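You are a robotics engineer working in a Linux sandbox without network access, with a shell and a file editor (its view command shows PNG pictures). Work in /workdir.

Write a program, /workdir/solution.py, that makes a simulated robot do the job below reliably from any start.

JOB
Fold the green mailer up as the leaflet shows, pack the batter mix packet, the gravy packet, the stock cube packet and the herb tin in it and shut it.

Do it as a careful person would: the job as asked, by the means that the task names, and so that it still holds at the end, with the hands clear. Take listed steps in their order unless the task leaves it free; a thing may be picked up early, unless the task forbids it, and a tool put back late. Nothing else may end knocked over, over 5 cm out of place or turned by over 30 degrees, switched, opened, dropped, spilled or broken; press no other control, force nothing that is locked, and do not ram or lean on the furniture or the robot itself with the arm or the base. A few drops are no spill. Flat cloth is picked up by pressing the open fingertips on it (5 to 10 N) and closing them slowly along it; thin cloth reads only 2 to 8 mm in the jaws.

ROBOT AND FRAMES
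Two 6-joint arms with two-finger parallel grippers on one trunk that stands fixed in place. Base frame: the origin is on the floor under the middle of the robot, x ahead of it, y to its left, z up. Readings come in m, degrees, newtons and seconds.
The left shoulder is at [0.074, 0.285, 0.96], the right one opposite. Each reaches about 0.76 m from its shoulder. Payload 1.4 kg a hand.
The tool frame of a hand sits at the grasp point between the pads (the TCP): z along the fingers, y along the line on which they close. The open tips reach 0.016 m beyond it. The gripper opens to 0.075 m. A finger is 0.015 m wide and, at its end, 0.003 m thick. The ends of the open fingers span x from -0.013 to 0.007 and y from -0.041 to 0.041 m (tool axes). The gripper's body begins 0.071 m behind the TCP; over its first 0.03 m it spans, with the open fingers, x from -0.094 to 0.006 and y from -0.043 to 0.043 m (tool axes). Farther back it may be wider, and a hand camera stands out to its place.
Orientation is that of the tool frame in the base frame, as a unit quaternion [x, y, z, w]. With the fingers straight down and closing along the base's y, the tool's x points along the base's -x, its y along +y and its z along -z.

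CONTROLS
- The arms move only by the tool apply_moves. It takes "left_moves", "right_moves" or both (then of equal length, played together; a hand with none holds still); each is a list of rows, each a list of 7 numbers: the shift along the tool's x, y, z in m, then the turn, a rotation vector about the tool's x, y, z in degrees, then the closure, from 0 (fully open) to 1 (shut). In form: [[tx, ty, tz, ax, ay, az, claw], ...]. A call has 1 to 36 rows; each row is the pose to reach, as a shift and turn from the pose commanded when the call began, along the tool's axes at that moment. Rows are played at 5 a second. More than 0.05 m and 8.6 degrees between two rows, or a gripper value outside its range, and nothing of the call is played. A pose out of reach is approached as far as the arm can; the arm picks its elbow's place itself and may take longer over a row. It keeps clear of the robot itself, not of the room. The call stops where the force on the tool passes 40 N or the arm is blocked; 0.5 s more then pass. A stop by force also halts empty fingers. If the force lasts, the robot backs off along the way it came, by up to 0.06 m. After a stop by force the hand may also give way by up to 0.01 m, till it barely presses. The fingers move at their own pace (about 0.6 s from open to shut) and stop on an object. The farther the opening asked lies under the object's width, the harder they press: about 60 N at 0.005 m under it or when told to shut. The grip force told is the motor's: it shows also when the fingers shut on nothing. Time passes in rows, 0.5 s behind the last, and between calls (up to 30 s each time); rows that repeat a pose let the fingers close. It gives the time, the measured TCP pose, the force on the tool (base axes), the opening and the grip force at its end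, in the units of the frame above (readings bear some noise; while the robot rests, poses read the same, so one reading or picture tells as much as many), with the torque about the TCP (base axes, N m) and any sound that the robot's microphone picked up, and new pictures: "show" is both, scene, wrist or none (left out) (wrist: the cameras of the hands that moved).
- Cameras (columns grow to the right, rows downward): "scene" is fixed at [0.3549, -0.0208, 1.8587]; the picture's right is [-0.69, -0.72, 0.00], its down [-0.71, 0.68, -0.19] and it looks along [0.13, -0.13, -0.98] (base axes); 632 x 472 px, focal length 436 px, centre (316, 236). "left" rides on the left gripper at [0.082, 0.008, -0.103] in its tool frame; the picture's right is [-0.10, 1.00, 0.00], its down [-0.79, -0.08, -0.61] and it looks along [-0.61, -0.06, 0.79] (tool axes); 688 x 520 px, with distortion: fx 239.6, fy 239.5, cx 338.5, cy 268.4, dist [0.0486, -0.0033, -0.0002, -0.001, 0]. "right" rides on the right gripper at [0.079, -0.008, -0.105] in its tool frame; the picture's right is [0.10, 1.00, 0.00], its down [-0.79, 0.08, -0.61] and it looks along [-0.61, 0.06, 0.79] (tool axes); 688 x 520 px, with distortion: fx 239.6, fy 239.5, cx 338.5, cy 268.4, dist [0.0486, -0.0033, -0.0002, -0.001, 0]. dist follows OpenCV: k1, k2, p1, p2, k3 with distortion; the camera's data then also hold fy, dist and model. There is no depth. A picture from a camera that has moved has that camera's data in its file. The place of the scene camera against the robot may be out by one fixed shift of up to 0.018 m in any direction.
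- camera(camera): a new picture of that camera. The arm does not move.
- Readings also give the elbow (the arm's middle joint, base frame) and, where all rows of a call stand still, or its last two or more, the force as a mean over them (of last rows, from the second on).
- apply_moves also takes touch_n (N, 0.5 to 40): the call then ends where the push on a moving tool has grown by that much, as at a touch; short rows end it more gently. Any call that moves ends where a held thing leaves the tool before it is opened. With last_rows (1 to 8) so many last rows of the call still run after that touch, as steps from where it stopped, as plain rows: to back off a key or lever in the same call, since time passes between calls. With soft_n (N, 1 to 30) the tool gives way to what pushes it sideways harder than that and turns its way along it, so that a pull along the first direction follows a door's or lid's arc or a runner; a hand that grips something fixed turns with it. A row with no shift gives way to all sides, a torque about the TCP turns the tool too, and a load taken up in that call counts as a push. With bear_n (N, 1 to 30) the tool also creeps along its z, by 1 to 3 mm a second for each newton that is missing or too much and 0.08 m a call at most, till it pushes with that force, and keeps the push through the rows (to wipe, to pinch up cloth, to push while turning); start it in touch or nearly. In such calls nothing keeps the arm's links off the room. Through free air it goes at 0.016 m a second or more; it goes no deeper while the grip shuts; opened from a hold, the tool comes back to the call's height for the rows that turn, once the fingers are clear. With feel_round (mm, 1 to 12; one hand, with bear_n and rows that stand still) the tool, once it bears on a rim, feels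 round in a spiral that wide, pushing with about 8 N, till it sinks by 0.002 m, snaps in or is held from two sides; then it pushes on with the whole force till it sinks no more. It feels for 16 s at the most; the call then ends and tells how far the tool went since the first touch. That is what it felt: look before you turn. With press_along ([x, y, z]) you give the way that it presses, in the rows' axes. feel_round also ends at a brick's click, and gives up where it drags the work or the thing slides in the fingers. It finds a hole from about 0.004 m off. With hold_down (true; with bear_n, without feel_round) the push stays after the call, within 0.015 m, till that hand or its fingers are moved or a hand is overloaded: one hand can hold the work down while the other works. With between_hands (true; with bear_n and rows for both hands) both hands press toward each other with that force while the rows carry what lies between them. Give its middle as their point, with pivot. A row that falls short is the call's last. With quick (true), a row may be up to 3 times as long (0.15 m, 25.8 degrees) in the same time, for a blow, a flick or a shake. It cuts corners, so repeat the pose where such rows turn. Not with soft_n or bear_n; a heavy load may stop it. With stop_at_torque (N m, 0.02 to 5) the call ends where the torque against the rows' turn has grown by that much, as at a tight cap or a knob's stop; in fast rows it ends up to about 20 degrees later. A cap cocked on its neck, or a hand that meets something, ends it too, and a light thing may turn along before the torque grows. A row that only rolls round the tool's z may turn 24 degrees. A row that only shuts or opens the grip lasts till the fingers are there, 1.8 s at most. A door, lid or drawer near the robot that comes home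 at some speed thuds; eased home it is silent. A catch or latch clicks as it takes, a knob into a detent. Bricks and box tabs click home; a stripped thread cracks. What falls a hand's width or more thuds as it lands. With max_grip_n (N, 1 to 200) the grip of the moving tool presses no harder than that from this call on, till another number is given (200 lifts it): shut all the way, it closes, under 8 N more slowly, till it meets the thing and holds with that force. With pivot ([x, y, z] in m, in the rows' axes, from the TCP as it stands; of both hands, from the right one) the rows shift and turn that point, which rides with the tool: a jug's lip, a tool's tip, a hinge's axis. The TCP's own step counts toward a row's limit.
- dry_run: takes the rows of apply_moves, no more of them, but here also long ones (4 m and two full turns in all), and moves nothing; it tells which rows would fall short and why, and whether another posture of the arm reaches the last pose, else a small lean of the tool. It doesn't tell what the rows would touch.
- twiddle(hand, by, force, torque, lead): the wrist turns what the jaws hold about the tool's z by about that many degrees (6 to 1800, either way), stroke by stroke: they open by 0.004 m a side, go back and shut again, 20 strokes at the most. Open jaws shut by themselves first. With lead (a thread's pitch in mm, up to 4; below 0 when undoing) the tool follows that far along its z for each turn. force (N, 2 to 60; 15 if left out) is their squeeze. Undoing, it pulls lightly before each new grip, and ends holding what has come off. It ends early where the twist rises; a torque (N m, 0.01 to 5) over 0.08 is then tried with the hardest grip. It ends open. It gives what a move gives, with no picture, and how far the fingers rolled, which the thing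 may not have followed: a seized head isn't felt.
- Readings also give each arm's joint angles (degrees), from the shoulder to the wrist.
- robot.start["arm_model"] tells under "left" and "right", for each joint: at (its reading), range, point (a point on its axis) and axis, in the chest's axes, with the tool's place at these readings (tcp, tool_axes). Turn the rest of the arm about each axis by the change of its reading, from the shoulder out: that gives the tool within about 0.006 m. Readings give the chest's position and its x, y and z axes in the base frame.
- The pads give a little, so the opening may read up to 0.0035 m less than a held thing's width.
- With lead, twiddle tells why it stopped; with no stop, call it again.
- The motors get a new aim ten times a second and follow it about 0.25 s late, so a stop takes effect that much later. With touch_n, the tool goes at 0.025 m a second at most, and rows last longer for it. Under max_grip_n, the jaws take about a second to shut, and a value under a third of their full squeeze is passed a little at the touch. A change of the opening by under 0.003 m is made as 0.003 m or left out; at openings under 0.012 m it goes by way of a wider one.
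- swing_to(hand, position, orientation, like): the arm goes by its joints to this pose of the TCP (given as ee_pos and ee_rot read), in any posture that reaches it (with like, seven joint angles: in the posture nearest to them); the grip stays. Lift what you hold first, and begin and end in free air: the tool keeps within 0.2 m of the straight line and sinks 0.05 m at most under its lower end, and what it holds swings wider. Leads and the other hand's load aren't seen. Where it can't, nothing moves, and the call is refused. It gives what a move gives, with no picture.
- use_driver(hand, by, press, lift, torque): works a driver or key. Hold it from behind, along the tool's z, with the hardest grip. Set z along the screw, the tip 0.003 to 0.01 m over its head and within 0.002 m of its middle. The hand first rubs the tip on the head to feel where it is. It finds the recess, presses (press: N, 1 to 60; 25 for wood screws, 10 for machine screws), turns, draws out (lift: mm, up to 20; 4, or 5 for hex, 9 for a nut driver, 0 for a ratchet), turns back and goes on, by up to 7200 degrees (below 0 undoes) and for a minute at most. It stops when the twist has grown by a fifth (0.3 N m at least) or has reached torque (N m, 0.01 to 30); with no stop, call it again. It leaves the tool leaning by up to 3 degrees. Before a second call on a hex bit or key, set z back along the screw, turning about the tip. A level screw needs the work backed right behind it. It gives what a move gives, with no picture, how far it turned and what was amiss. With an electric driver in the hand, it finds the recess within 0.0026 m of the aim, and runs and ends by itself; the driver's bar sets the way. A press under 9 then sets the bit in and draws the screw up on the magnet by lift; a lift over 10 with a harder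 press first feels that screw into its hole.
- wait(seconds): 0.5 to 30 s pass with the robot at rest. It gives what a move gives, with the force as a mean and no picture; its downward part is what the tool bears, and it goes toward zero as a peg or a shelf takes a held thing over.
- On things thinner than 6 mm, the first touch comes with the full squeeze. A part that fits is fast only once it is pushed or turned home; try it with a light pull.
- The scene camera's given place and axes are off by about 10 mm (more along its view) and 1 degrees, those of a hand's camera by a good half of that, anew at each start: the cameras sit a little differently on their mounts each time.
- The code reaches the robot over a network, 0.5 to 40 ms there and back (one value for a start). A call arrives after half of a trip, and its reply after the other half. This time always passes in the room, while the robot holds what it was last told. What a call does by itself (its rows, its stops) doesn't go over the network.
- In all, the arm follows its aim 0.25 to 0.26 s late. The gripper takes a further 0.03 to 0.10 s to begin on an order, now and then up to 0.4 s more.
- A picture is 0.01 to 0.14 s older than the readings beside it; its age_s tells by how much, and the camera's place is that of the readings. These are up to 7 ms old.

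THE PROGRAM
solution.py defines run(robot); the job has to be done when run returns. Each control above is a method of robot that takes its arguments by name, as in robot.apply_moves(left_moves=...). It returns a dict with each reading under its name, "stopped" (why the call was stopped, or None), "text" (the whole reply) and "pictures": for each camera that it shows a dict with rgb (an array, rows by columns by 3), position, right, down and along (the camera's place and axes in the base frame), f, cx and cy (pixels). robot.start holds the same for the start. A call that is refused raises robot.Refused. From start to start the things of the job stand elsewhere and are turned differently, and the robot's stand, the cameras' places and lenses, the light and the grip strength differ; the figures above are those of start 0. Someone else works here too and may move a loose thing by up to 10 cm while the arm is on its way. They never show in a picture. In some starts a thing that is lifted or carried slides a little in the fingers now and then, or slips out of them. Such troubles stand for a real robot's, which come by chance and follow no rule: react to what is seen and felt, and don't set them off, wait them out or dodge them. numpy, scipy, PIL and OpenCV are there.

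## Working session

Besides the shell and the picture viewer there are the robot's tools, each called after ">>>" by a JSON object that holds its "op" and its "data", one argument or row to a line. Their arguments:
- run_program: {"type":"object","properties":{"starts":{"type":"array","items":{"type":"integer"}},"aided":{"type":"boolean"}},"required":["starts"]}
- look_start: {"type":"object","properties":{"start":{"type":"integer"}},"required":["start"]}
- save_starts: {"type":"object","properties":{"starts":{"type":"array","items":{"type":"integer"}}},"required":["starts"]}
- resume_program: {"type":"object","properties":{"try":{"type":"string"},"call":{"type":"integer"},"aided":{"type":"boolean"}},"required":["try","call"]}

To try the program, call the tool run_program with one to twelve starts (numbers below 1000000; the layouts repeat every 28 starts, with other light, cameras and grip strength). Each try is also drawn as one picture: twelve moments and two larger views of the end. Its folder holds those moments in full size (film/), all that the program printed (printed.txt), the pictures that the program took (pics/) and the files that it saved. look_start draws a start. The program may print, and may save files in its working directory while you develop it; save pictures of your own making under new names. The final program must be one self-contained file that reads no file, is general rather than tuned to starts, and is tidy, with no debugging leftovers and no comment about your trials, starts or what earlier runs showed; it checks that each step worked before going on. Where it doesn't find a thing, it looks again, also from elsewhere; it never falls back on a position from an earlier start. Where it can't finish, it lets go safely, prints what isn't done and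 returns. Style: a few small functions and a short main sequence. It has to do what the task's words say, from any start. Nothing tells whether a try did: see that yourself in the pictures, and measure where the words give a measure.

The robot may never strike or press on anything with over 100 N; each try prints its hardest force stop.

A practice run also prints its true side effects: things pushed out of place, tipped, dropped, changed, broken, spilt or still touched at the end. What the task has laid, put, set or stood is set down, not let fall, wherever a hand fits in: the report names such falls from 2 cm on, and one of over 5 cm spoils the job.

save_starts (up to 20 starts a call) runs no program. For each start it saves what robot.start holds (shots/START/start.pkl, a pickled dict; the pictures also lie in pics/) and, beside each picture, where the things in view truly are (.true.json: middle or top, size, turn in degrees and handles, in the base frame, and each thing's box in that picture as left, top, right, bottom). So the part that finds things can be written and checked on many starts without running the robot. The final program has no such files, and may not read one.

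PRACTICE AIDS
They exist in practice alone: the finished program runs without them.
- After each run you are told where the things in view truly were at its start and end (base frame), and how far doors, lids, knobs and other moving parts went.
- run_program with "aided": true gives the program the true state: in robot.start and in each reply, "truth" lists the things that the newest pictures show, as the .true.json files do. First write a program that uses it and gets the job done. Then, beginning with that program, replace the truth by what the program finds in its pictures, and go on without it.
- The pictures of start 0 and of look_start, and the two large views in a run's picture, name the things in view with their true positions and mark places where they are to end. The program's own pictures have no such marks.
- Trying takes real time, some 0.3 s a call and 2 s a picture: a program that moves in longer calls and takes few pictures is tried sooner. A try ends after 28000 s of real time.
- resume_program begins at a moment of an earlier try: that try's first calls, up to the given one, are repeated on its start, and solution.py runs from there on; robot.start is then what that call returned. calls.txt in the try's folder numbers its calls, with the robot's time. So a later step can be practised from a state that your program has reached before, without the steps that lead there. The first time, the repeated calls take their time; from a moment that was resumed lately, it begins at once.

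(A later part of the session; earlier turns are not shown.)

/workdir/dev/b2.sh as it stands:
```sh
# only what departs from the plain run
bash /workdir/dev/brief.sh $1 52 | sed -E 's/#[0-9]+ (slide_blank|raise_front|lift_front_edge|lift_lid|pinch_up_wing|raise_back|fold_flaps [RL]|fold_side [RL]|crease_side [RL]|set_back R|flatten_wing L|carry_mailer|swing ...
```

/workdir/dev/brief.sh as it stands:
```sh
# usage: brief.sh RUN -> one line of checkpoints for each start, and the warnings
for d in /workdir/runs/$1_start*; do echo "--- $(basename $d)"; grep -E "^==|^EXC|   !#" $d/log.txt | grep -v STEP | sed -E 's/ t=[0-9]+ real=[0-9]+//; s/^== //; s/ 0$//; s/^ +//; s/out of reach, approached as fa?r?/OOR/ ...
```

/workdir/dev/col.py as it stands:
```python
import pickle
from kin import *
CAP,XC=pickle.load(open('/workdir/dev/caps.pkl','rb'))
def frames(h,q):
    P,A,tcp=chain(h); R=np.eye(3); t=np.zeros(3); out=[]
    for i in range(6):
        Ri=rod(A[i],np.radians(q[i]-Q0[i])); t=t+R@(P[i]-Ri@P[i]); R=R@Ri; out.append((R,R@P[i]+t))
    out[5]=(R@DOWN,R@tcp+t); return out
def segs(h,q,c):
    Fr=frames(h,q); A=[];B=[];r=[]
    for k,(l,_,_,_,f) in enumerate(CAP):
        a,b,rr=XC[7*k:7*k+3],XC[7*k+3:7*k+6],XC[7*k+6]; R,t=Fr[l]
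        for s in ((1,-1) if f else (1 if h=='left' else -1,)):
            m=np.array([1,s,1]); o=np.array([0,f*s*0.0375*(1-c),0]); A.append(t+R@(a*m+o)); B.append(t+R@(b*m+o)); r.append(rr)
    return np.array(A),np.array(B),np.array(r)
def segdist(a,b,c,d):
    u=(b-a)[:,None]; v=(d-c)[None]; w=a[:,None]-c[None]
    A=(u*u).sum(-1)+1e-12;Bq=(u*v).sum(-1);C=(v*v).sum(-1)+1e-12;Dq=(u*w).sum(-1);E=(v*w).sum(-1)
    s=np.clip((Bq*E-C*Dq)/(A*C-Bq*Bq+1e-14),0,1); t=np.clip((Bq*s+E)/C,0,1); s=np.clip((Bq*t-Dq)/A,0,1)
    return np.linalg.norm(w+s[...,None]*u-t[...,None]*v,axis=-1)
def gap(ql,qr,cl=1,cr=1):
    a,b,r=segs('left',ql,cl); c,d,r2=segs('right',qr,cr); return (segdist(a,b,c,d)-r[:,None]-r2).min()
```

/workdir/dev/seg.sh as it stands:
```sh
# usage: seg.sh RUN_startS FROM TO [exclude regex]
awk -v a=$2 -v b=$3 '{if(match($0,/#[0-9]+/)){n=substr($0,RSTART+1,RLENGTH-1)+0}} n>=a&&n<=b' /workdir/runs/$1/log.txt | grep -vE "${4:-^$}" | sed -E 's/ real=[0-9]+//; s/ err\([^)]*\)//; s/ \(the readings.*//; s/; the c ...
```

```bash
cd /workdir; bash dev/b2.sh 137
```

```text
--- 137_start132	.....G7|......cc.#402 flatten_wing|.cc..G3|..........!#914 stop (left hand): the held|#945 END|
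--- 137_start133	.....!#87 R hand OOR row 1 (row 1: the arm can't take tha|...G8|G7|G7|...cc.#394 flatten_wing|.cc...........#897 swing_lid_shut 1|#928 swing_lid_shut 2|#960 END|
--- 137_start134	.#49 slide_blank 1|...........cc.#445 flatten_wing|.cc.....!#696 stop (right hand): the hel|#705 pack_item herb  1|.....!#933 stop (left hand): the held|#964 END|
--- 137_start135	.#51 slide_blank 1|..........cc.#427 flatten_wing|.cc..!#562 stop (right hand): the he|#570 pack_item gravy 1|........!#906 stop (left hand): the held|#937 END|
--- 137_start136	........G3|G3|...cc.#388 flatten_wing|.cc.............#955 END|
--- 137_start137	.#44 slide_blank 1|..........cc.#421 flatten_wing|.cc......#680 pack_item batte 1|.!#719 stop (right hand): the hel|#728 pack_item batte 2|.......#1040 END|
--- 137_start138	...........cc.#397 flatten_wing|.cc..........!#872 stop (left hand): the held|#902 END|
--- 137_start139	.....#55 pinch_up_wing 1|...G7|G7|...cc.#405 flatten_wing|.cc....#645 pack_item batte 1|.......#960 END|
--- 137_start140	.....#56 pinch_up_wing 1|......cc.#412 flatten_wing|.cc.....!#673 stop (right hand): the hel|#682 pack_item herb  1|.....!#903 stop (left hand): the held|#934 END|
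--- 137_start141	.#44 slide_blank 1|...........cc.#438 flatten_wing|.cc..........#931 END|
--- 137_start142	.....#58 pinch_up_wing 1|.......cc.#429 flatten_wing|.cc..........#910 END|
--- 137_start143	...........cc.#404 flatten_wing|.cc..............!#958 stop (left hand): the held|#989 END|
```

```bash
cd /workdir && ls && wc src/*.py && bash dev/seg.sh 137_start133 820 960 'bear_down' | head -120
```

```text
dev
pics
runs
shots
sol_134.py
solution.py
src
src_091
src_094
src_100
src_109
src_115
src_119
src_122
src_123
src_127
src_128
src_131
src_132
src_133
src_137
start0
view
  183  1004  6693 src/a_base.py
  125   716  5571 src/b_model.py
  330  2119 17837 src/c_track.py
  323  1608 14763 src/d_rig.py
  714  3805 31318 src/e_fold.py
  260  1571 12136 src/f_pack.py
   27   122  1062 src/g_main.py
 1962 10945 89380 total
#821 carry_mailer l(-32 -81 43) e(-1 -3 -1) F(-1 1 -3) g3 M+(10 -17 -1 t1) 
#829 LOOK slr 0.92 at(383 182 -89)
#831 LOOK r 0.88 d(0 -1 1)
#838 hold_right_wall r(99 26 66) e(-1 1 -2) F(0 1 15) g0 RT=88 RI=91 
#840 LOOK l 0.74 d(-2 -3 0)
#844 crease_tuck l(10 65 210) e(0 -2 0) F(0 0 0) g52 
#845 grip l(10 65 209) e(0 -1 0) F(-2 -1 3) g2 Tk=8
#852 crease_tuck l(9 65 191) e(-1 -1 -6) F(-1 -1 2) g2 B=87 Lid=-6 Tk=90 RT=91 RI=89 
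#854 crease_tuck l(8 65 200) e(-2 1 -4) F(-2 0 1) g2 Tk=62 
#857 withdraw<crease_tuck l(-8 18 246) e(-1 5 7) F(1 1 0) g30 B=89 Lid=-0 Tk=45 
#864 LOOK slr 0.91 at(383 182 -89) Tk~44/45
#866 LOOK r 0.88 d(0 -2 1)
#873 hold_right_wall r(99 25 66) e(-2 0 -2) F(0 0 15) g0 
#874 travel<approach l(26 90 246) e(1 -5 -6) F(-1 -2 -1) g64 RT=94 RI=86 IK!7
#875 LOOK l 0.87 d(-1 -3 -1)
#877 swing_lid_shut l(24 83 230) e(-1 1 7) F(1 2 2) g64 
#884 swing_lid_shut l(24 84 176) e(-1 12 4) F(-2 -3 4) g64 Lid=-4 Tk=129 
#885 swing_lid_shut l(22 35 147) e(-3 -10 -11) F(0 3 2) g38 Lid=5 Tk=138 
#886 swing_lid_shut l(21 -34 94) e(-4 -2 -6) F(0 0 2) g38 Lid=60 Tk=126 RW=96 
#887 swing_lid_shut l(25 -41 83) e(0 15 0) F(-1 0 6) g60 Lid=74 Tk=119 
#888 swing_lid_shut l(24 -48 70) e(-1 18 3) F(0 -1 9) g75 Lid=78 
#889 withdraw<swing_lid_shut l(26 -47 71) e(1 18 4) F(-2 1 3) g75 
#891 withdraw<swing_lid_shut r(96 24 70) e(-3 2 2) F(0 0 1) g0 Lid=47 Tk=76 
#892 withdraw<swing_lid_shut r(96 28 149) e(-4 6 6) F(1 1 0) g0 RW=93 
#897 LOOK slr 0.88 at(380 181 -89) Lid~47/47 Tk~77/76
== #897 swing_lid_shut 1 t=1244
#899 LOOK r 0.83 d(-1 0 1)
#906 hold_right_wall r(99 26 67) e(-1 1 -1) F(2 1 17) g0 
#908 LOOK l 0.87 d(-3 -1 2)
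#910 swing_lid_shut l(25 -25 160) e(0 1 0) F(0 0 2) g64 
#915 swing_lid_shut l(29 22 156) e(4 12 13) F(-2 -4 1) g64 B=87 Lid=32 Tk=127 
#916 swing_lid_shut l(23 -16 119) e(-2 -4 -9) F(1 1 0) g38 B=89 Lid=47 Tk=123 RW=95 
#917 swing_lid_shut l(19 -45 86) e(-6 -13 -14) F(1 0 1) g38 B=91 Lid=70 Tk=103 RW=101 
#918 swing_lid_shut l(22 -50 80) e(-3 7 -3) F(0 -2 6) g60 Lid=80 Tk=98 RW=106 
#919 swing_lid_shut l(23 -55 73) e(-2 11 5) F(-3 -2 15) g75 
#920 withdraw<swing_lid_shut l(24 -55 74) e(-1 11 6) F(-3 -1 7) g75 RW=109 
#923 withdraw<swing_lid_shut r(91 28 147) e(-5 4 3) F(0 0 0) g0 RW=93 
#928 LOOK slr 0.88 at(381 181 -89) Lid~80/79 Tk~102/98
== #928 swing_lid_shut 2 t=1293
#930 LOOK l 0.63 d(-1 -2 0)
#938 withdraw<press_lid_home l(-5 -52 71) e(-5 -9 -17) F(0 0 0) g0 
#944 LOOK slr 0.84 at(380 182 -90) Tk~102/93
#946 LOOK l 0.71 d(-1 -2 0)
#954 withdraw<press_lid_home l(-4 -53 60) e(-4 -7 -14) F(-1 1 0) g0 
#960 LOOK slr 0.86 at(380 182 -90) Tk~105/89
== #960 END t=1334
```

```bash
cd /workdir && cat src/[a-z]_*.py > solution.py && cp solution.py sol_138.py && python3 -c "import ast;ast.parse(open('solution.py').read())" && grep -nE "truth|open\(|pickle|imwrite|\.save" solution.py; wc solution.py
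```

```text
 1962 10945 89380 solution.py
```

>>> {"op": "run_program", "data": {
  "starts": [144,145,146,147,148,149,150,151,152,153,154,155],
  "aided": false
}}

```text
start 144: the program ran to its end; ended at 1244 s after 904 calls; force stops 0; side effects: none; picture: runs/138_start144/film.png
truly, at the start (base frame, m): green mailer middle [0.298, 0.075, 0.741], turned -42.0 degrees; batter mix packet middle [0.422, -0.267, 0.755], turned 45.0 degrees; green mailer inside top [0.3, 0.078, 0.743], turned -42.0 degrees; gravy packet middle [0.471, -0.322, 0.754], turned 40.0 degrees; stock cube packet middle [0.52, -0.377, 0.753], turned 44.0 degrees; herb tin middle [0.57, -0.432, 0.754], turned 39.0 degrees; green mailer front wall middle [0.232, 0.002, 0.741], turned to 0.0 degrees (shut 90.0, open 0.0); green mailer right front ear middle [0.332, -0.087, 0.741], turned to -0.0 degrees (shut 90.0, open 0.0); green mailer right outer wall middle [0.402, -0.019, 0.741], turned to 0.0 degrees (shut 90.0, open 0.0); green mailer back wall middle [0.364, 0.149, 0.741], turned to -0.0 degrees (shut 90.0, open 0.0); green mailer left front ear middle [0.132, 0.093, 0.741], turned to -0.0 degrees (shut 90.0, open 0.0); green mailer left outer wall middle [0.193, 0.17, 0.741], turned to 0.0 degrees (shut 90.0, open 0.0); green mailer right wall top middle [0.429, -0.043, 0.741], turned to 0.0 degrees (shut 90.0, open 0.0); green mailer right back ear middle [0.463, 0.058, 0.741], turned to 0.0 degrees (shut 90.0, open 0.0); green mailer left wall top middle [0.166, 0.194, 0.741], turned to 0.0 degrees (shut 90.0, open 0.0); green mailer right inner wall middle [0.455, -0.067, 0.741], turned to 0.0 degrees (shut 90.0, open 0.0)
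truly, at the end (base frame, m): green mailer left wall top middle [0.386, 0.29, 0.807], turned to 82.7 degrees (shut 90.0, open 0.0); green mailer left lid wing middle [0.386, 0.282, 0.78], turned to 89.1 degrees (shut 90.0, open 0.0); green mailer left outer wall middle [0.386, 0.293, 0.774], turned to 89.6 degrees (shut 90.0, open 0.0); green mailer left inner wall middle [0.387, 0.286, 0.775], turned to 96.6 degrees (shut 90.0, open 0.0); green mailer right wall top middle [0.395, 0.08, 0.807], turned to 82.5 degrees (shut 90.0, open 0.0); green mailer right outer wall middle [0.396, 0.077, 0.774], turned to 89.6 degrees (shut 90.0, open 0.0); green mailer right inner wall middle [0.395, 0.084, 0.775], turned to 96.8 degrees (shut 90.0, open 0.0); green mailer right lid wing middle [0.395, 0.088, 0.78], turned to 89.1 degrees (shut 90.0, open 0.0); green mailer lid middle [0.391, 0.185, 0.804], turned to 90.9 degrees (shut 90.0, open 0.0); green mailer tuck flap middle [0.327, 0.182, 0.773], turned to 88.8 degrees (shut 90.0, open 0.0); green mailer front wall middle [0.324, 0.182, 0.774], turned to 89.2 degrees (shut 90.0, open 0.0); green mailer back wall middle [0.457, 0.188, 0.774], turned to 91.2 degrees (shut 90.0, open 0.0); small steel tray middle [0.494, -0.347, 0.746], turned 42.0 degrees
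truly, parts that move: green mailer front wall turns from 90 (shut) to 0 (open) degrees: 0 at the start, 0 to 153.5 on the way, 89.2 at the end; green mailer right front ear turns from 90 (shut) to 0 (open) degrees: -0 at the start, -52.6 to 157 on the way, 89.6 at the end; green mailer right outer wall turns from 90 (shut) to 0 (open) degrees: 0 at the start, 0 to 90.4 on the way, 89.6 at the end; green mailer back wall turns from 90 (shut) to 0 (open) degrees: -0 at the start, -0 to 153.1 on the way, 91.2 at the end; green mailer left front ear turns from 90 (shut) to 0 (open) degrees: -0 at the start, -52.6 to 157.9 on the way, 89.6 at the end; green mailer left outer wall turns from 90 (shut) to 0 (open) degrees: 0 at the start, 0 to 90.5 on the way, 89.6 at the end; green mailer right wall top turns from 90 (shut) to 0 (open) degrees: 0 at the start, -1.2 to 97.9 on the way, 82.5 at the end; green mailer right back ear turns from 90 (shut) to 0 (open) degrees: 0 at the start, -45.2 to 152.9 on the way, 90 at the end
The mailer is folded, packed and shut.

start 145: the program ran to its end; ended at 1440 s after 1080 calls; force stops 1, the hardest at 40 N; side effects: none; picture: runs/138_start145/film.png
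truly, at the start (base frame, m): green mailer middle [0.449, 0.132, 0.741], turned -125.0 degrees; batter mix packet middle [0.492, -0.162, 0.755], turned -18.0 degrees; green mailer inside top [0.453, 0.13, 0.743], turned -125.0 degrees; gravy packet middle [0.465, -0.231, 0.754], turned -23.0 degrees; stock cube packet middle [0.438, -0.3, 0.753], turned -19.0 degrees; herb tin middle [0.412, -0.369, 0.754], turned -24.0 degrees; green mailer right front ear middle [0.292, 0.077, 0.741], turned to -0.0 degrees (shut 90.0, open 0.0); small steel tray middle [0.453, -0.263, 0.746], turned -21.0 degrees; green mailer right inner wall middle [0.329, -0.043, 0.741], turned to 0.0 degrees (shut 90.0, open 0.0); green mailer right outer wall middle [0.369, 0.016, 0.741], turned to 0.0 degrees (shut 90.0, open 0.0); green mailer right wall top middle [0.349, -0.014, 0.741], turned to 0.0 degrees (shut 90.0, open 0.0); green mailer front wall middle [0.368, 0.188, 0.741], turned to 0.0 degrees (shut 90.0, open 0.0); green mailer right back ear middle [0.453, -0.034, 0.741], turned to 0.0 degrees (shut 90.0, open 0.0); green mailer right lid wing middle [0.543, -0.08, 0.741], turned to 0.0 degrees (shut 90.0, open 0.0); green mailer back wall middle [0.531, 0.076, 0.741], turned to -0.0 degrees (shut 90.0, open 0.0); green mailer left front ear middle [0.445, 0.299, 0.741], turned to -0.0 degrees (shut 90.0, open 0.0)
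truly, at the end (base frame, m): green mailer left wall top middle [0.385, 0.28, 0.807], turned to 83.9 degrees (shut 90.0, open 0.0); green mailer left outer wall middle [0.385, 0.283, 0.774], turned to 89.6 degrees (shut 90.0, open 0.0); green mailer left lid wing middle [0.385, 0.272, 0.78], turned to 89.2 degrees (shut 90.0, open 0.0); green mailer left inner wall middle [0.385, 0.276, 0.775], turned to 95.4 degrees (shut 90.0, open 0.0); green mailer right wall top middle [0.39, 0.07, 0.807], turned to 84.5 degrees (shut 90.0, open 0.0); green mailer right outer wall middle [0.39, 0.066, 0.774], turned to 89.6 degrees (shut 90.0, open 0.0); green mailer right inner wall middle [0.39, 0.073, 0.775], turned to 94.8 degrees (shut 90.0, open 0.0); green mailer right lid wing middle [0.389, 0.078, 0.78], turned to 90.7 degrees (shut 90.0, open 0.0); green mailer lid middle [0.388, 0.175, 0.804], turned to 90.9 degrees (shut 90.0, open 0.0); green mailer front wall middle [0.32, 0.173, 0.774], turned to 89.2 degrees (shut 90.0, open 0.0); green mailer tuck flap middle [0.323, 0.173, 0.773], turned to 88.8 degrees (shut 90.0, open 0.0); green mailer back wall middle [0.453, 0.176, 0.774], turned to 91.2 degrees (shut 90.0, open 0.0); small steel tray middle [0.453, -0.263, 0.746], turned -21.0 degrees
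truly, parts that move: green mailer right front ear turns from 90 (shut) to 0 (open) degrees: -0 at the start, -70.1 to 155.5 on the way, 89.6 at the end; green mailer right inner wall turns from 90 (shut) to 0 (open) degrees: 0 at the start, -14.3 to 107.4 on the way, 94.8 at the end; green mailer right outer wall turns from 90 (shut) to 0 (open) degrees: 0 at the start, 0 to 90.4 on the way, 89.6 at the end; green mailer right wall top turns from 90 (shut) to 0 (open) degrees: 0 at the start, -13.3 to 97.9 on the way, 84.5 at the end; green mailer front wall turns from 90 (shut) to 0 (open) degrees: 0 at the start, 0 to 158.7 on the way, 89.2 at the end; green mailer right back ear turns from 90 (shut) to 0 (open) degrees: 0 at the start, -58.8 to 156.2 on the way, 90 at the end; green mailer right lid wing turns from 90 (shut) to 0 (open) degrees: 0 at the start, 0 to 157.6 on the way, 90.7 at the end; green mailer back wall turns from 90 (shut) to 0 (open) degrees: -0 at the start, -0 to 157.1 on the way, 91.2 at the end
Stopped in crease_side: stopped in row 3 (left hand): the force on the tool passed its limit at 40 N (the readings are from after the stop); the commanded pose is now the measured one
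The mailer is folded, packed and shut.

start 146: the program ran to its end; ended at 1298 s after 928 calls; force stops 0; side effects: none; picture: runs/138_start146/film.png
truly, at the start (base frame, m): green mailer middle [0.395, 0.168, 0.741], turned -118.0 degrees; batter mix packet middle [0.295, -0.181, 0.755], turned 42.0 degrees; green mailer inside top [0.399, 0.167, 0.743], turned -118.0 degrees; gravy packet middle [0.341, -0.239, 0.754], turned 37.0 degrees; stock cube packet middle [0.388, -0.296, 0.753], turned 41.0 degrees; herb tin middle [0.434, -0.354, 0.754], turned 36.0 degrees; green mailer right front ear middle [0.246, 0.095, 0.741], turned to -0.0 degrees (shut 90.0, open 0.0); green mailer right outer wall middle [0.329, 0.044, 0.741], turned to 0.0 degrees (shut 90.0, open 0.0); green mailer right wall top middle [0.313, 0.012, 0.741], turned to 0.0 degrees (shut 90.0, open 0.0); green mailer right inner wall middle [0.296, -0.019, 0.741], turned to 0.0 degrees (shut 90.0, open 0.0); green mailer front wall middle [0.308, 0.214, 0.741], turned to 0.0 degrees (shut 90.0, open 0.0); green mailer right back ear middle [0.419, 0.003, 0.741], turned to 0.0 degrees (shut 90.0, open 0.0); small steel tray middle [0.363, -0.265, 0.746], turned 39.0 degrees; green mailer back wall middle [0.483, 0.122, 0.741], turned to -0.0 degrees (shut 90.0, open 0.0); green mailer right lid wing middle [0.513, -0.031, 0.741], turned to 0.0 degrees (shut 90.0, open 0.0); green mailer left front ear middle [0.372, 0.333, 0.741], turned to -0.0 degrees (shut 90.0, open 0.0)
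truly, at the end (base frame, m): green mailer left wall top middle [0.379, 0.29, 0.807], turned to 81.9 degrees (shut 90.0, open 0.0); green mailer left outer wall middle [0.378, 0.293, 0.774], turned to 89.6 degrees (shut 90.0, open 0.0); green mailer left lid wing middle [0.379, 0.282, 0.78], turned to 89.1 degrees (shut 90.0, open 0.0); green mailer left inner wall middle [0.379, 0.286, 0.775], turned to 97.4 degrees (shut 90.0, open 0.0); green mailer right wall top middle [0.388, 0.08, 0.807], turned to 89.6 degrees (shut 90.0, open 0.0); green mailer right outer wall middle [0.388, 0.077, 0.774], turned to 89.6 degrees (shut 90.0, open 0.0); green mailer right inner wall middle [0.388, 0.084, 0.775], turned to 89.8 degrees (shut 90.0, open 0.0); green mailer right lid wing middle [0.387, 0.089, 0.78], turned to 92.0 degrees (shut 90.0, open 0.0); green mailer lid middle [0.383, 0.185, 0.804], turned to 90.9 degrees (shut 90.0, open 0.0); green mailer front wall middle [0.316, 0.182, 0.774], turned to 89.2 degrees (shut 90.0, open 0.0); green mailer tuck flap middle [0.319, 0.182, 0.773], turned to 88.8 degrees (shut 90.0, open 0.0); green mailer back wall middle [0.449, 0.188, 0.774], turned to 91.2 degrees (shut 90.0, open 0.0); small steel tray middle [0.363, -0.265, 0.746], turned 39.0 degrees
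truly, parts that move: green mailer right front ear turns from 90 (shut) to 0 (open) degrees: -0 at the start, -59.3 to 159.8 on the way, 89.6 at the end; green mailer right outer wall turns from 90 (shut) to 0 (open) degrees: 0 at the start, 0 to 90.4 on the way, 89.6 at the end; green mailer right wall top turns from 90 (shut) to 0 (open) degrees: 0 at the start, -0.2 to 92.2 on the way, 89.6 at the end; green mailer right inner wall turns from 90 (shut) to 0 (open) degrees: 0 at the start, -0.1 to 104 on the way, 89.8 at the end; green mailer front wall turns from 90 (shut) to 0 (open) degrees: 0 at the start, 0 to 155.6 on the way, 89.2 at the end; green mailer right back ear turns from 90 (shut) to 0 (open) degrees: 0 at the start, -40.9 to 155.2 on the way, 90.1 at the end; green mailer back wall turns from 90 (shut) to 0 (open) degrees: -0 at the start, -0.1 to 151.8 on the way, 91.2 at the end; green mailer right lid wing turns from 90 (shut) to 0 (open) degrees: 0 at the start, 0 to 159.4 on the way, 92 at the end
The mailer is folded, packed and shut.

start 147: the program ran to its end; ended at 1366 s after 996 calls; force stops 0; side effects: none; picture: runs/138_start147/film.png
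truly, at the start (base frame, m): green mailer middle [0.45, 0.272, 0.741], turned -142.0 degrees; batter mix packet middle [0.659, -0.172, 0.755], turned -89.0 degrees; green mailer inside top [0.453, 0.269, 0.743], turned -142.0 degrees; gravy packet middle [0.585, -0.169, 0.754], turned -94.0 degrees; stock cube packet middle [0.511, -0.167, 0.753], turned -90.0 degrees; herb tin middle [0.437, -0.164, 0.754], turned -95.0 degrees; green mailer right inner wall middle [0.283, 0.142, 0.741], turned to 0.0 degrees (shut 90.0, open 0.0); green mailer right wall top middle [0.311, 0.163, 0.741], turned to 0.0 degrees (shut 90.0, open 0.0); green mailer right outer wall middle [0.339, 0.185, 0.741], turned to 0.0 degrees (shut 90.0, open 0.0); green mailer right back ear middle [0.404, 0.112, 0.741], turned to 0.0 degrees (shut 90.0, open 0.0); green mailer right front ear middle [0.284, 0.266, 0.741], turned to -0.0 degrees (shut 90.0, open 0.0); green mailer right lid wing middle [0.477, 0.042, 0.741], turned to 0.0 degrees (shut 90.0, open 0.0); green mailer back wall middle [0.512, 0.194, 0.741], turned to -0.0 degrees (shut 90.0, open 0.0); green mailer front wall middle [0.39, 0.35, 0.741], turned to 0.0 degrees (shut 90.0, open 0.0); green mailer lid middle [0.572, 0.118, 0.741], turned to 0.0 degrees (shut 90.0, open 0.0); green mailer tuck flap middle [0.629, 0.044, 0.741], turned to -0.0 degrees (shut 90.0, open 0.0)
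truly, at the end (base frame, m): green mailer left wall top middle [0.367, 0.29, 0.807], turned to 83.7 degrees (shut 90.0, open 0.0); green mailer left outer wall middle [0.367, 0.293, 0.774], turned to 89.6 degrees (shut 90.0, open 0.0); green mailer left lid wing middle [0.367, 0.282, 0.78], turned to 89.1 degrees (shut 90.0, open 0.0); green mailer left inner wall middle [0.367, 0.286, 0.775], turned to 95.6 degrees (shut 90.0, open 0.0); green mailer right wall top middle [0.38, 0.08, 0.807], turned to 83.2 degrees (shut 90.0, open 0.0); green mailer right outer wall middle [0.381, 0.077, 0.774], turned to 89.6 degrees (shut 90.0, open 0.0); green mailer right inner wall middle [0.38, 0.084, 0.775], turned to 96.1 degrees (shut 90.0, open 0.0); green mailer right lid wing middle [0.38, 0.088, 0.78], turned to 89.1 degrees (shut 90.0, open 0.0); green mailer lid middle [0.374, 0.185, 0.804], turned to 90.9 degrees (shut 90.0, open 0.0); green mailer front wall middle [0.307, 0.181, 0.774], turned to 89.2 degrees (shut 90.0, open 0.0); green mailer tuck flap middle [0.31, 0.181, 0.773], turned to 88.8 degrees (shut 90.0, open 0.0); green mailer back wall middle [0.439, 0.189, 0.774], turned to 91.2 degrees (shut 90.0, open 0.0); small steel tray middle [0.55, -0.168, 0.746], turned -92.0 degrees
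truly, parts that move: green mailer right inner wall turns from 90 (shut) to 0 (open) degrees: 0 at the start, -0.3 to 99.9 on the way, 96.1 at the end; green mailer right wall top turns from 90 (shut) to 0 (open) degrees: 0 at the start, -0.4 to 99.3 on the way, 83.2 at the end; green mailer right outer wall turns from 90 (shut) to 0 (open) degrees: 0 at the start, -0.1 to 90.4 on the way, 89.6 at the end; green mailer right back ear turns from 90 (shut) to 0 (open) degrees: 0 at the start, -26.3 to 153.6 on the way, 90 at the end; green mailer right front ear turns from 90 (shut) to 0 (open) degrees: -0 at the start, -51.5 to 157.4 on the way, 89.6 at the end; green mailer right lid wing turns from 90 (shut) to 0 (open) degrees: 0 at the start, 0 to 152.1 on the way, 89.1 at the end; green mailer back wall turns from 90 (shut) to 0 (open) degrees: -0 at the start, -0 to 148.4 on the way, 91.2 at the end; green mailer front wall turns from 90 (shut) to 0 (open) degrees: 0 at the start, 0 to 154 on the way, 89.2 at the end
The mailer is folded, packed and shut.

start 148: the program ran to its end; ended at 1275 s after 919 calls; force stops 0; side effects: none; picture: runs/138_start148/film.png
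truly, at the start (base frame, m): green mailer middle [0.302, 0.13, 0.741], turned -79.0 degrees; batter mix packet middle [0.465, -0.249, 0.755], turned 54.0 degrees; green mailer inside top [0.306, 0.131, 0.743], turned -79.0 degrees; gravy packet middle [0.522, -0.295, 0.754], turned 49.0 degrees; stock cube packet middle [0.58, -0.342, 0.753], turned 53.0 degrees; herb tin middle [0.637, -0.388, 0.754], turned 48.0 degrees; green mailer right front ear middle [0.233, -0.021, 0.741], turned to -0.0 degrees (shut 90.0, open 0.0); green mailer right outer wall middle [0.33, -0.008, 0.741], turned to 0.0 degrees (shut 90.0, open 0.0); green mailer right wall top middle [0.337, -0.043, 0.741], turned to 0.0 degrees (shut 90.0, open 0.0); green mailer front wall middle [0.205, 0.111, 0.741], turned to 0.0 degrees (shut 90.0, open 0.0); green mailer right inner wall middle [0.343, -0.078, 0.741], turned to 0.0 degrees (shut 90.0, open 0.0); green mailer right back ear middle [0.424, 0.017, 0.741], turned to 0.0 degrees (shut 90.0, open 0.0); green mailer back wall middle [0.4, 0.15, 0.741], turned to -0.0 degrees (shut 90.0, open 0.0); green mailer left front ear middle [0.18, 0.244, 0.741], turned to -0.0 degrees (shut 90.0, open 0.0); green mailer left outer wall middle [0.275, 0.269, 0.741], turned to 0.0 degrees (shut 90.0, open 0.0); green mailer right lid wing middle [0.52, 0.05, 0.741], turned to 0.0 degrees (shut 90.0, open 0.0)
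truly, at the end (base frame, m): green mailer left wall top middle [0.383, 0.29, 0.807], turned to 80.4 degrees (shut 90.0, open 0.0); green mailer left outer wall middle [0.383, 0.294, 0.774], turned to 89.7 degrees (shut 90.0, open 0.0); green mailer left lid wing middle [0.383, 0.283, 0.78], turned to 89.1 degrees (shut 90.0, open 0.0); green mailer left inner wall middle [0.383, 0.287, 0.776], turned to 98.9 degrees (shut 90.0, open 0.0); green mailer right wall top middle [0.38, 0.08, 0.807], turned to 82.8 degrees (shut 90.0, open 0.0); green mailer right outer wall middle [0.38, 0.077, 0.774], turned to 89.6 degrees (shut 90.0, open 0.0); green mailer right inner wall middle [0.38, 0.084, 0.775], turned to 96.5 degrees (shut 90.0, open 0.0); green mailer right lid wing middle [0.38, 0.09, 0.78], turned to 93.7 degrees (shut 90.0, open 0.0); green mailer lid middle [0.382, 0.185, 0.804], turned to 90.9 degrees (shut 90.0, open 0.0); green mailer front wall middle [0.315, 0.186, 0.774], turned to 89.2 degrees (shut 90.0, open 0.0); green mailer tuck flap middle [0.318, 0.186, 0.773], turned to 88.8 degrees (shut 90.0, open 0.0); green mailer back wall middle [0.448, 0.184, 0.774], turned to 91.2 degrees (shut 90.0, open 0.0); small steel tray middle [0.549, -0.317, 0.746], turned 51.0 degrees
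truly, parts that move: green mailer right front ear turns from 90 (shut) to 0 (open) degrees: -0 at the start, -57.5 to 161.4 on the way, 89.6 at the end; green mailer right outer wall turns from 90 (shut) to 0 (open) degrees: 0 at the start, 0 to 90.4 on the way, 89.6 at the end; green mailer right wall top turns from 90 (shut) to 0 (open) degrees: 0 at the start, -1.2 to 98.3 on the way, 82.8 at the end; green mailer front wall turns from 90 (shut) to 0 (open) degrees: 0 at the start, 0 to 155.4 on the way, 89.2 at the end; green mailer right inner wall turns from 90 (shut) to 0 (open) degrees: 0 at the start, -1 to 99.3 on the way, 96.5 at the end; green mailer right back ear turns from 90 (shut) to 0 (open) degrees: 0 at the start, -40.9 to 155.6 on the way, 90 at the end; green mailer back wall turns from 90 (shut) to 0 (open) degrees: -0 at the start, -0 to 151.9 on the way, 91.2 at the end; green mailer left front ear turns from 90 (shut) to 0 (open) degrees: -0 at the start, -59.6 to 155.5 on the way, 89.6 at the end
The mailer is folded, packed and shut.

start 149: the program ran to its end; ended at 1288 s after 912 calls; force stops 0; side effects: none; picture: runs/138_start149/film.png
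truly, at the start (base frame, m): green mailer middle [0.304, 0.133, 0.741], turned -74.0 degrees; batter mix packet middle [0.22, -0.234, 0.755], turned 101.0 degrees; green mailer inside top [0.307, 0.134, 0.743], turned -74.0 degrees; gravy packet middle [0.293, -0.224, 0.754], turned 96.0 degrees; stock cube packet middle [0.366, -0.213, 0.753], turned 100.0 degrees; herb tin middle [0.44, -0.202, 0.754], turned 95.0 degrees; green mailer right front ear middle [0.248, -0.024, 0.741], turned to -0.0 degrees (shut 90.0, open 0.0); green mailer right outer wall middle [0.343, -0.003, 0.741], turned to 0.0 degrees (shut 90.0, open 0.0); green mailer right wall top middle [0.353, -0.037, 0.741], turned to 0.0 degrees (shut 90.0, open 0.0); green mailer front wall middle [0.209, 0.105, 0.741], turned to 0.0 degrees (shut 90.0, open 0.0); green mailer right inner wall middle [0.363, -0.071, 0.741], turned to 0.0 degrees (shut 90.0, open 0.0); small steel tray middle [0.327, -0.219, 0.746], turned 98.0 degrees; green mailer right back ear middle [0.435, 0.031, 0.741], turned to 0.0 degrees (shut 90.0, open 0.0); green mailer back wall middle [0.399, 0.161, 0.741], turned to -0.0 degrees (shut 90.0, open 0.0); green mailer left front ear middle [0.172, 0.234, 0.741], turned to -0.0 degrees (shut 90.0, open 0.0); green mailer left outer wall middle [0.264, 0.268, 0.741], turned to 0.0 degrees (shut 90.0, open 0.0)
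truly, at the end (base frame, m): green mailer left wall top middle [0.374, 0.3, 0.807], turned to 82.1 degrees (shut 90.0, open 0.0); green mailer left outer wall middle [0.373, 0.304, 0.774], turned to 89.6 degrees (shut 90.0, open 0.0); green mailer left lid wing middle [0.374, 0.292, 0.78], turned to 89.1 degrees (shut 90.0, open 0.0); green mailer left inner wall middle [0.374, 0.297, 0.775], turned to 97.2 degrees (shut 90.0, open 0.0); green mailer right wall top middle [0.383, 0.09, 0.807], turned to 89.5 degrees (shut 90.0, open 0.0); green mailer right outer wall middle [0.383, 0.087, 0.774], turned to 89.6 degrees (shut 90.0, open 0.0); green mailer right inner wall middle [0.383, 0.094, 0.775], turned to 89.9 degrees (shut 90.0, open 0.0); green mailer right lid wing middle [0.382, 0.099, 0.78], turned to 91.5 degrees (shut 90.0, open 0.0); green mailer lid middle [0.378, 0.195, 0.804], turned to 90.9 degrees (shut 90.0, open 0.0); small steel tray middle [0.327, -0.219, 0.746], turned 98.0 degrees; green mailer front wall middle [0.311, 0.192, 0.774], turned to 89.2 degrees (shut 90.0, open 0.0); green mailer tuck flap middle [0.314, 0.192, 0.773], turned to 88.8 degrees (shut 90.0, open 0.0); green mailer back wall middle [0.444, 0.198, 0.774], turned to 91.2 degrees (shut 90.0, open 0.0)
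truly, parts that move: green mailer right front ear turns from 90 (shut) to 0 (open) degrees: -0 at the start, -49.7 to 160.5 on the way, 89.6 at the end; green mailer right outer wall turns from 90 (shut) to 0 (open) degrees: 0 at the start, 0 to 90.4 on the way, 89.6 at the end; green mailer right wall top turns from 90 (shut) to 0 (open) degrees: 0 at the start, 0 to 99.4 on the way, 89.5 at the end; green mailer front wall turns from 90 (shut) to 0 (open) degrees: 0 at the start, 0 to 152.6 on the way, 89.2 at the end; green mailer right inner wall turns from 90 (shut) to 0 (open) degrees: 0 at the start, 0 to 100.2 on the way, 89.9 at the end; green mailer right back ear turns from 90 (shut) to 0 (open) degrees: 0 at the start, -28.5 to 157.2 on the way, 90.1 at the end; green mailer back wall turns from 90 (shut) to 0 (open) degrees: -0 at the start, -0 to 148.4 on the way, 91.2 at the end; green mailer left front ear turns from 90 (shut) to 0 (open) degrees: -0 at the start, -49.7 to 155.8 on the way, 89.6 at the end
The mailer is folded, packed and shut.

start 150: the program ran to its end; ended at 1489 s after 1062 calls; force stops 0; side effects: none; picture: runs/138_start150/film.png
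truly, at the start (base frame, m): green mailer middle [0.368, 0.188, 0.741], turned -89.0 degrees; batter mix packet middle [0.471, -0.13, 0.755], turned 115.0 degrees; green mailer inside top [0.372, 0.188, 0.743], turned -89.0 degrees; gravy packet middle [0.539, -0.101, 0.754], turned 110.0 degrees; stock cube packet middle [0.608, -0.073, 0.753], turned 114.0 degrees; herb tin middle [0.676, -0.045, 0.754], turned 109.0 degrees; green mailer front wall middle [0.269, 0.186, 0.741], turned to 0.0 degrees (shut 90.0, open 0.0); green mailer right front ear middle [0.273, 0.051, 0.741], turned to -0.0 degrees (shut 90.0, open 0.0); green mailer right outer wall middle [0.371, 0.047, 0.741], turned to 0.0 degrees (shut 90.0, open 0.0); green mailer right wall top middle [0.371, 0.011, 0.741], turned to 0.0 degrees (shut 90.0, open 0.0); green mailer right inner wall middle [0.372, -0.024, 0.741], turned to 0.0 degrees (shut 90.0, open 0.0); green mailer back wall middle [0.467, 0.19, 0.741], turned to -0.0 degrees (shut 90.0, open 0.0); green mailer right back ear middle [0.468, 0.055, 0.741], turned to 0.0 degrees (shut 90.0, open 0.0); green mailer left front ear middle [0.268, 0.321, 0.741], turned to -0.0 degrees (shut 90.0, open 0.0); green mailer left outer wall middle [0.366, 0.329, 0.741], turned to 0.0 degrees (shut 90.0, open 0.0); pot stand frame middle [0.555, -0.565, 0.749], turned -90.0 degrees
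truly, at the end (base frame, m): green mailer left wall top middle [0.385, 0.298, 0.807], turned to 81.5 degrees (shut 90.0, open 0.0); green mailer left outer wall middle [0.384, 0.301, 0.774], turned to 89.6 degrees (shut 90.0, open 0.0); green mailer left lid wing middle [0.385, 0.29, 0.78], turned to 89.1 degrees (shut 90.0, open 0.0); green mailer left inner wall middle [0.385, 0.294, 0.775], turned to 97.8 degrees (shut 90.0, open 0.0); green mailer right wall top middle [0.391, 0.087, 0.807], turned to 81.9 degrees (shut 90.0, open 0.0); green mailer right outer wall middle [0.391, 0.084, 0.774], turned to 89.6 degrees (shut 90.0, open 0.0); green mailer right inner wall middle [0.391, 0.091, 0.775], turned to 97.4 degrees (shut 90.0, open 0.0); green mailer right lid wing middle [0.39, 0.095, 0.78], turned to 89.1 degrees (shut 90.0, open 0.0); green mailer lid middle [0.388, 0.192, 0.804], turned to 90.9 degrees (shut 90.0, open 0.0); green mailer front wall middle [0.321, 0.19, 0.774], turned to 89.2 degrees (shut 90.0, open 0.0); green mailer tuck flap middle [0.324, 0.19, 0.773], turned to 88.8 degrees (shut 90.0, open 0.0); green mailer back wall middle [0.454, 0.194, 0.774], turned to 91.2 degrees (shut 90.0, open 0.0); small steel tray middle [0.571, -0.089, 0.746], turned 112.0 degrees
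truly, parts that move: green mailer front wall turns from 90 (shut) to 0 (open) degrees: 0 at the start, 0 to 152.8 on the way, 89.2 at the end; green mailer right front ear turns from 90 (shut) to 0 (open) degrees: -0 at the start, -50.3 to 157.2 on the way, 89.6 at the end; green mailer right outer wall turns from 90 (shut) to 0 (open) degrees: 0 at the start, 0 to 90.4 on the way, 89.6 at the end; green mailer right wall top turns from 90 (shut) to 0 (open) degrees: 0 at the start, -0.6 to 99.7 on the way, 81.9 at the end; green mailer right inner wall turns from 90 (shut) to 0 (open) degrees: 0 at the start, -0.5 to 110.1 on the way, 97.4 at the end; green mailer back wall turns from 90 (shut) to 0 (open) degrees: -0 at the start, -0 to 149.5 on the way, 91.2 at the end; green mailer right back ear turns from 90 (shut) to 0 (open) degrees: 0 at the start, -32.1 to 158.2 on the way, 90 at the end; green mailer left front ear turns from 90 (shut) to 0 (open) degrees: -0 at the start, -50.3 to 154.9 on the way, 89.6 at the end
The mailer is folded, packed and shut.

start 151: the program ran to its end; ended at 1259 s after 927 calls; force stops 0; side effects: none; picture: runs/138_start151/film.png
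truly, at the start (base frame, m): green mailer middle [0.302, 0.125, 0.741], turned -92.0 degrees; batter mix packet middle [0.468, -0.428, 0.755], turned -157.0 degrees; green mailer inside top [0.306, 0.125, 0.743], turned -92.0 degrees; gravy packet middle [0.443, -0.359, 0.754], turned -162.0 degrees; stock cube packet middle [0.418, -0.289, 0.753], turned -158.0 degrees; herb tin middle [0.393, -0.219, 0.754], turned -163.0 degrees; green mailer right outer wall middle [0.297, -0.016, 0.741], turned to 0.0 degrees (shut 90.0, open 0.0); green mailer right wall top middle [0.296, -0.052, 0.741], turned to 0.0 degrees (shut 90.0, open 0.0); green mailer right front ear middle [0.2, -0.007, 0.741], turned to -0.0 degrees (shut 90.0, open 0.0); green mailer right inner wall middle [0.295, -0.087, 0.741], turned to 0.0 degrees (shut 90.0, open 0.0); green mailer right back ear middle [0.395, -0.013, 0.741], turned to 0.0 degrees (shut 90.0, open 0.0); green mailer front wall middle [0.203, 0.128, 0.741], turned to 0.0 degrees (shut 90.0, open 0.0); green mailer back wall middle [0.401, 0.122, 0.741], turned to -0.0 degrees (shut 90.0, open 0.0); green mailer right lid wing middle [0.496, -0.003, 0.741], turned to 0.0 degrees (shut 90.0, open 0.0); green mailer lid middle [0.498, 0.119, 0.741], turned to 0.0 degrees (shut 90.0, open 0.0); green mailer left outer wall middle [0.306, 0.266, 0.741], turned to 0.0 degrees (shut 90.0, open 0.0)
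truly, at the end (base frame, m): green mailer left wall top middle [0.414, 0.289, 0.807], turned to 81.5 degrees (shut 90.0, open 0.0); green mailer left outer wall middle [0.414, 0.293, 0.774], turned to 89.6 degrees (shut 90.0, open 0.0); green mailer left lid wing middle [0.414, 0.282, 0.78], turned to 89.1 degrees (shut 90.0, open 0.0); green mailer left inner wall middle [0.414, 0.286, 0.775], turned to 97.8 degrees (shut 90.0, open 0.0); green mailer right wall top middle [0.412, 0.079, 0.807], turned to 81.9 degrees (shut 90.0, open 0.0); green mailer right outer wall middle [0.412, 0.076, 0.774], turned to 89.6 degrees (shut 90.0, open 0.0); green mailer right inner wall middle [0.412, 0.083, 0.775], turned to 97.4 degrees (shut 90.0, open 0.0); green mailer right lid wing middle [0.412, 0.088, 0.78], turned to 91.0 degrees (shut 90.0, open 0.0); green mailer lid middle [0.414, 0.184, 0.804], turned to 90.9 degrees (shut 90.0, open 0.0); green mailer front wall middle [0.346, 0.185, 0.774], turned to 89.2 degrees (shut 90.0, open 0.0); green mailer tuck flap middle [0.349, 0.185, 0.773], turned to 88.8 degrees (shut 90.0, open 0.0); green mailer back wall middle [0.479, 0.184, 0.774], turned to 91.2 degrees (shut 90.0, open 0.0); small steel tray middle [0.431, -0.326, 0.746], turned -160.0 degrees
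truly, parts that move: green mailer right outer wall turns from 90 (shut) to 0 (open) degrees: 0 at the start, -0.1 to 90.4 on the way, 89.6 at the end; green mailer right wall top turns from 90 (shut) to 0 (open) degrees: 0 at the start, 0 to 98.9 on the way, 81.9 at the end; green mailer right front ear turns from 90 (shut) to 0 (open) degrees: -0 at the start, -33.2 to 160.3 on the way, 89.6 at the end; green mailer right inner wall turns from 90 (shut) to 0 (open) degrees: 0 at the start, 0 to 104.9 on the way, 97.4 at the end; green mailer right back ear turns from 90 (shut) to 0 (open) degrees: 0 at the start, -34.8 to 159.3 on the way, 90 at the end; green mailer front wall turns from 90 (shut) to 0 (open) degrees: 0 at the start, 0 to 148.4 on the way, 89.2 at the end; green mailer back wall turns from 90 (shut) to 0 (open) degrees: -0 at the start, -0 to 150.1 on the way, 91.2 at the end; green mailer right lid wing turns from 90 (shut) to 0 (open) degrees: 0 at the start, 0 to 158.1 on the way, 91 at the end
Stopped in pack_item: the gravy packet didn't get to its place
The mailer is folded, packed and shut.

start 152: the program ran to its end; ended at 1306 s after 949 calls; force stops 0; side effects: none; picture: runs/138_start152/film.png
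truly, at the start (base frame, m): green mailer middle [0.46, 0.295, 0.741], turned -121.0 degrees; batter mix packet middle [0.398, -0.112, 0.755], turned 111.0 degrees; green mailer inside top [0.464, 0.292, 0.743], turned -121.0 degrees; gravy packet middle [0.468, -0.089, 0.754], turned 106.0 degrees; stock cube packet middle [0.539, -0.066, 0.753], turned 110.0 degrees; herb tin middle [0.609, -0.043, 0.754], turned 105.0 degrees; green mailer right front ear middle [0.307, 0.229, 0.741], turned to -0.0 degrees (shut 90.0, open 0.0); green mailer right outer wall middle [0.388, 0.174, 0.741], turned to 0.0 degrees (shut 90.0, open 0.0); green mailer right wall top middle [0.369, 0.143, 0.741], turned to 0.0 degrees (shut 90.0, open 0.0); green mailer right inner wall middle [0.351, 0.112, 0.741], turned to 0.0 degrees (shut 90.0, open 0.0); green mailer front wall middle [0.375, 0.345, 0.741], turned to 0.0 degrees (shut 90.0, open 0.0); green mailer right back ear middle [0.475, 0.129, 0.741], turned to 0.0 degrees (shut 90.0, open 0.0); green mailer back wall middle [0.545, 0.244, 0.741], turned to -0.0 degrees (shut 90.0, open 0.0); green mailer left front ear middle [0.446, 0.46, 0.741], turned to -0.0 degrees (shut 90.0, open 0.0); green mailer right lid wing middle [0.568, 0.089, 0.741], turned to 0.0 degrees (shut 90.0, open 0.0); green mailer left outer wall middle [0.533, 0.416, 0.741], turned to 0.0 degrees (shut 90.0, open 0.0)
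truly, at the end (base frame, m): green mailer middle [0.736, 0.136, 0.807], turned -170.0 degrees; green mailer inside top [0.736, 0.135, 0.803], turned -170.0 degrees; herb tin middle [0.593, -0.1, 0.754], turned 97.0 degrees; green mailer front wall middle [0.74, 0.113, 0.877], turned to 91.1 degrees (shut 90.0, open 0.0); green mailer left outer wall middle [0.849, 0.124, 0.811], turned to 89.6 degrees (shut 90.0, open 0.0); green mailer lid middle [0.76, 0.001, 0.759], turned to 0.2 degrees (shut 90.0, open 0.0); green mailer left lid wing middle [0.88, 0.021, 0.759], turned to -0.9 degrees (shut 90.0, open 0.0); green mailer right wall top middle [0.644, 0.054, 0.816], turned to 82.6 degrees (shut 90.0, open 0.0); green mailer right outer wall middle [0.635, 0.085, 0.811], turned to 89.6 degrees (shut 90.0, open 0.0); green mailer tuck flap middle [0.777, -0.09, 0.771], turned to -1.1 degrees (shut 90.0, open 0.0); small steel tray middle [0.547, -0.09, 0.746], turned 107.0 degrees; green mailer right lid wing middle [0.641, -0.021, 0.76], turned to 1.2 degrees (shut 90.0, open 0.0); leaflet middle [0.968, 0.335, 0.873], turned -93.0 degrees
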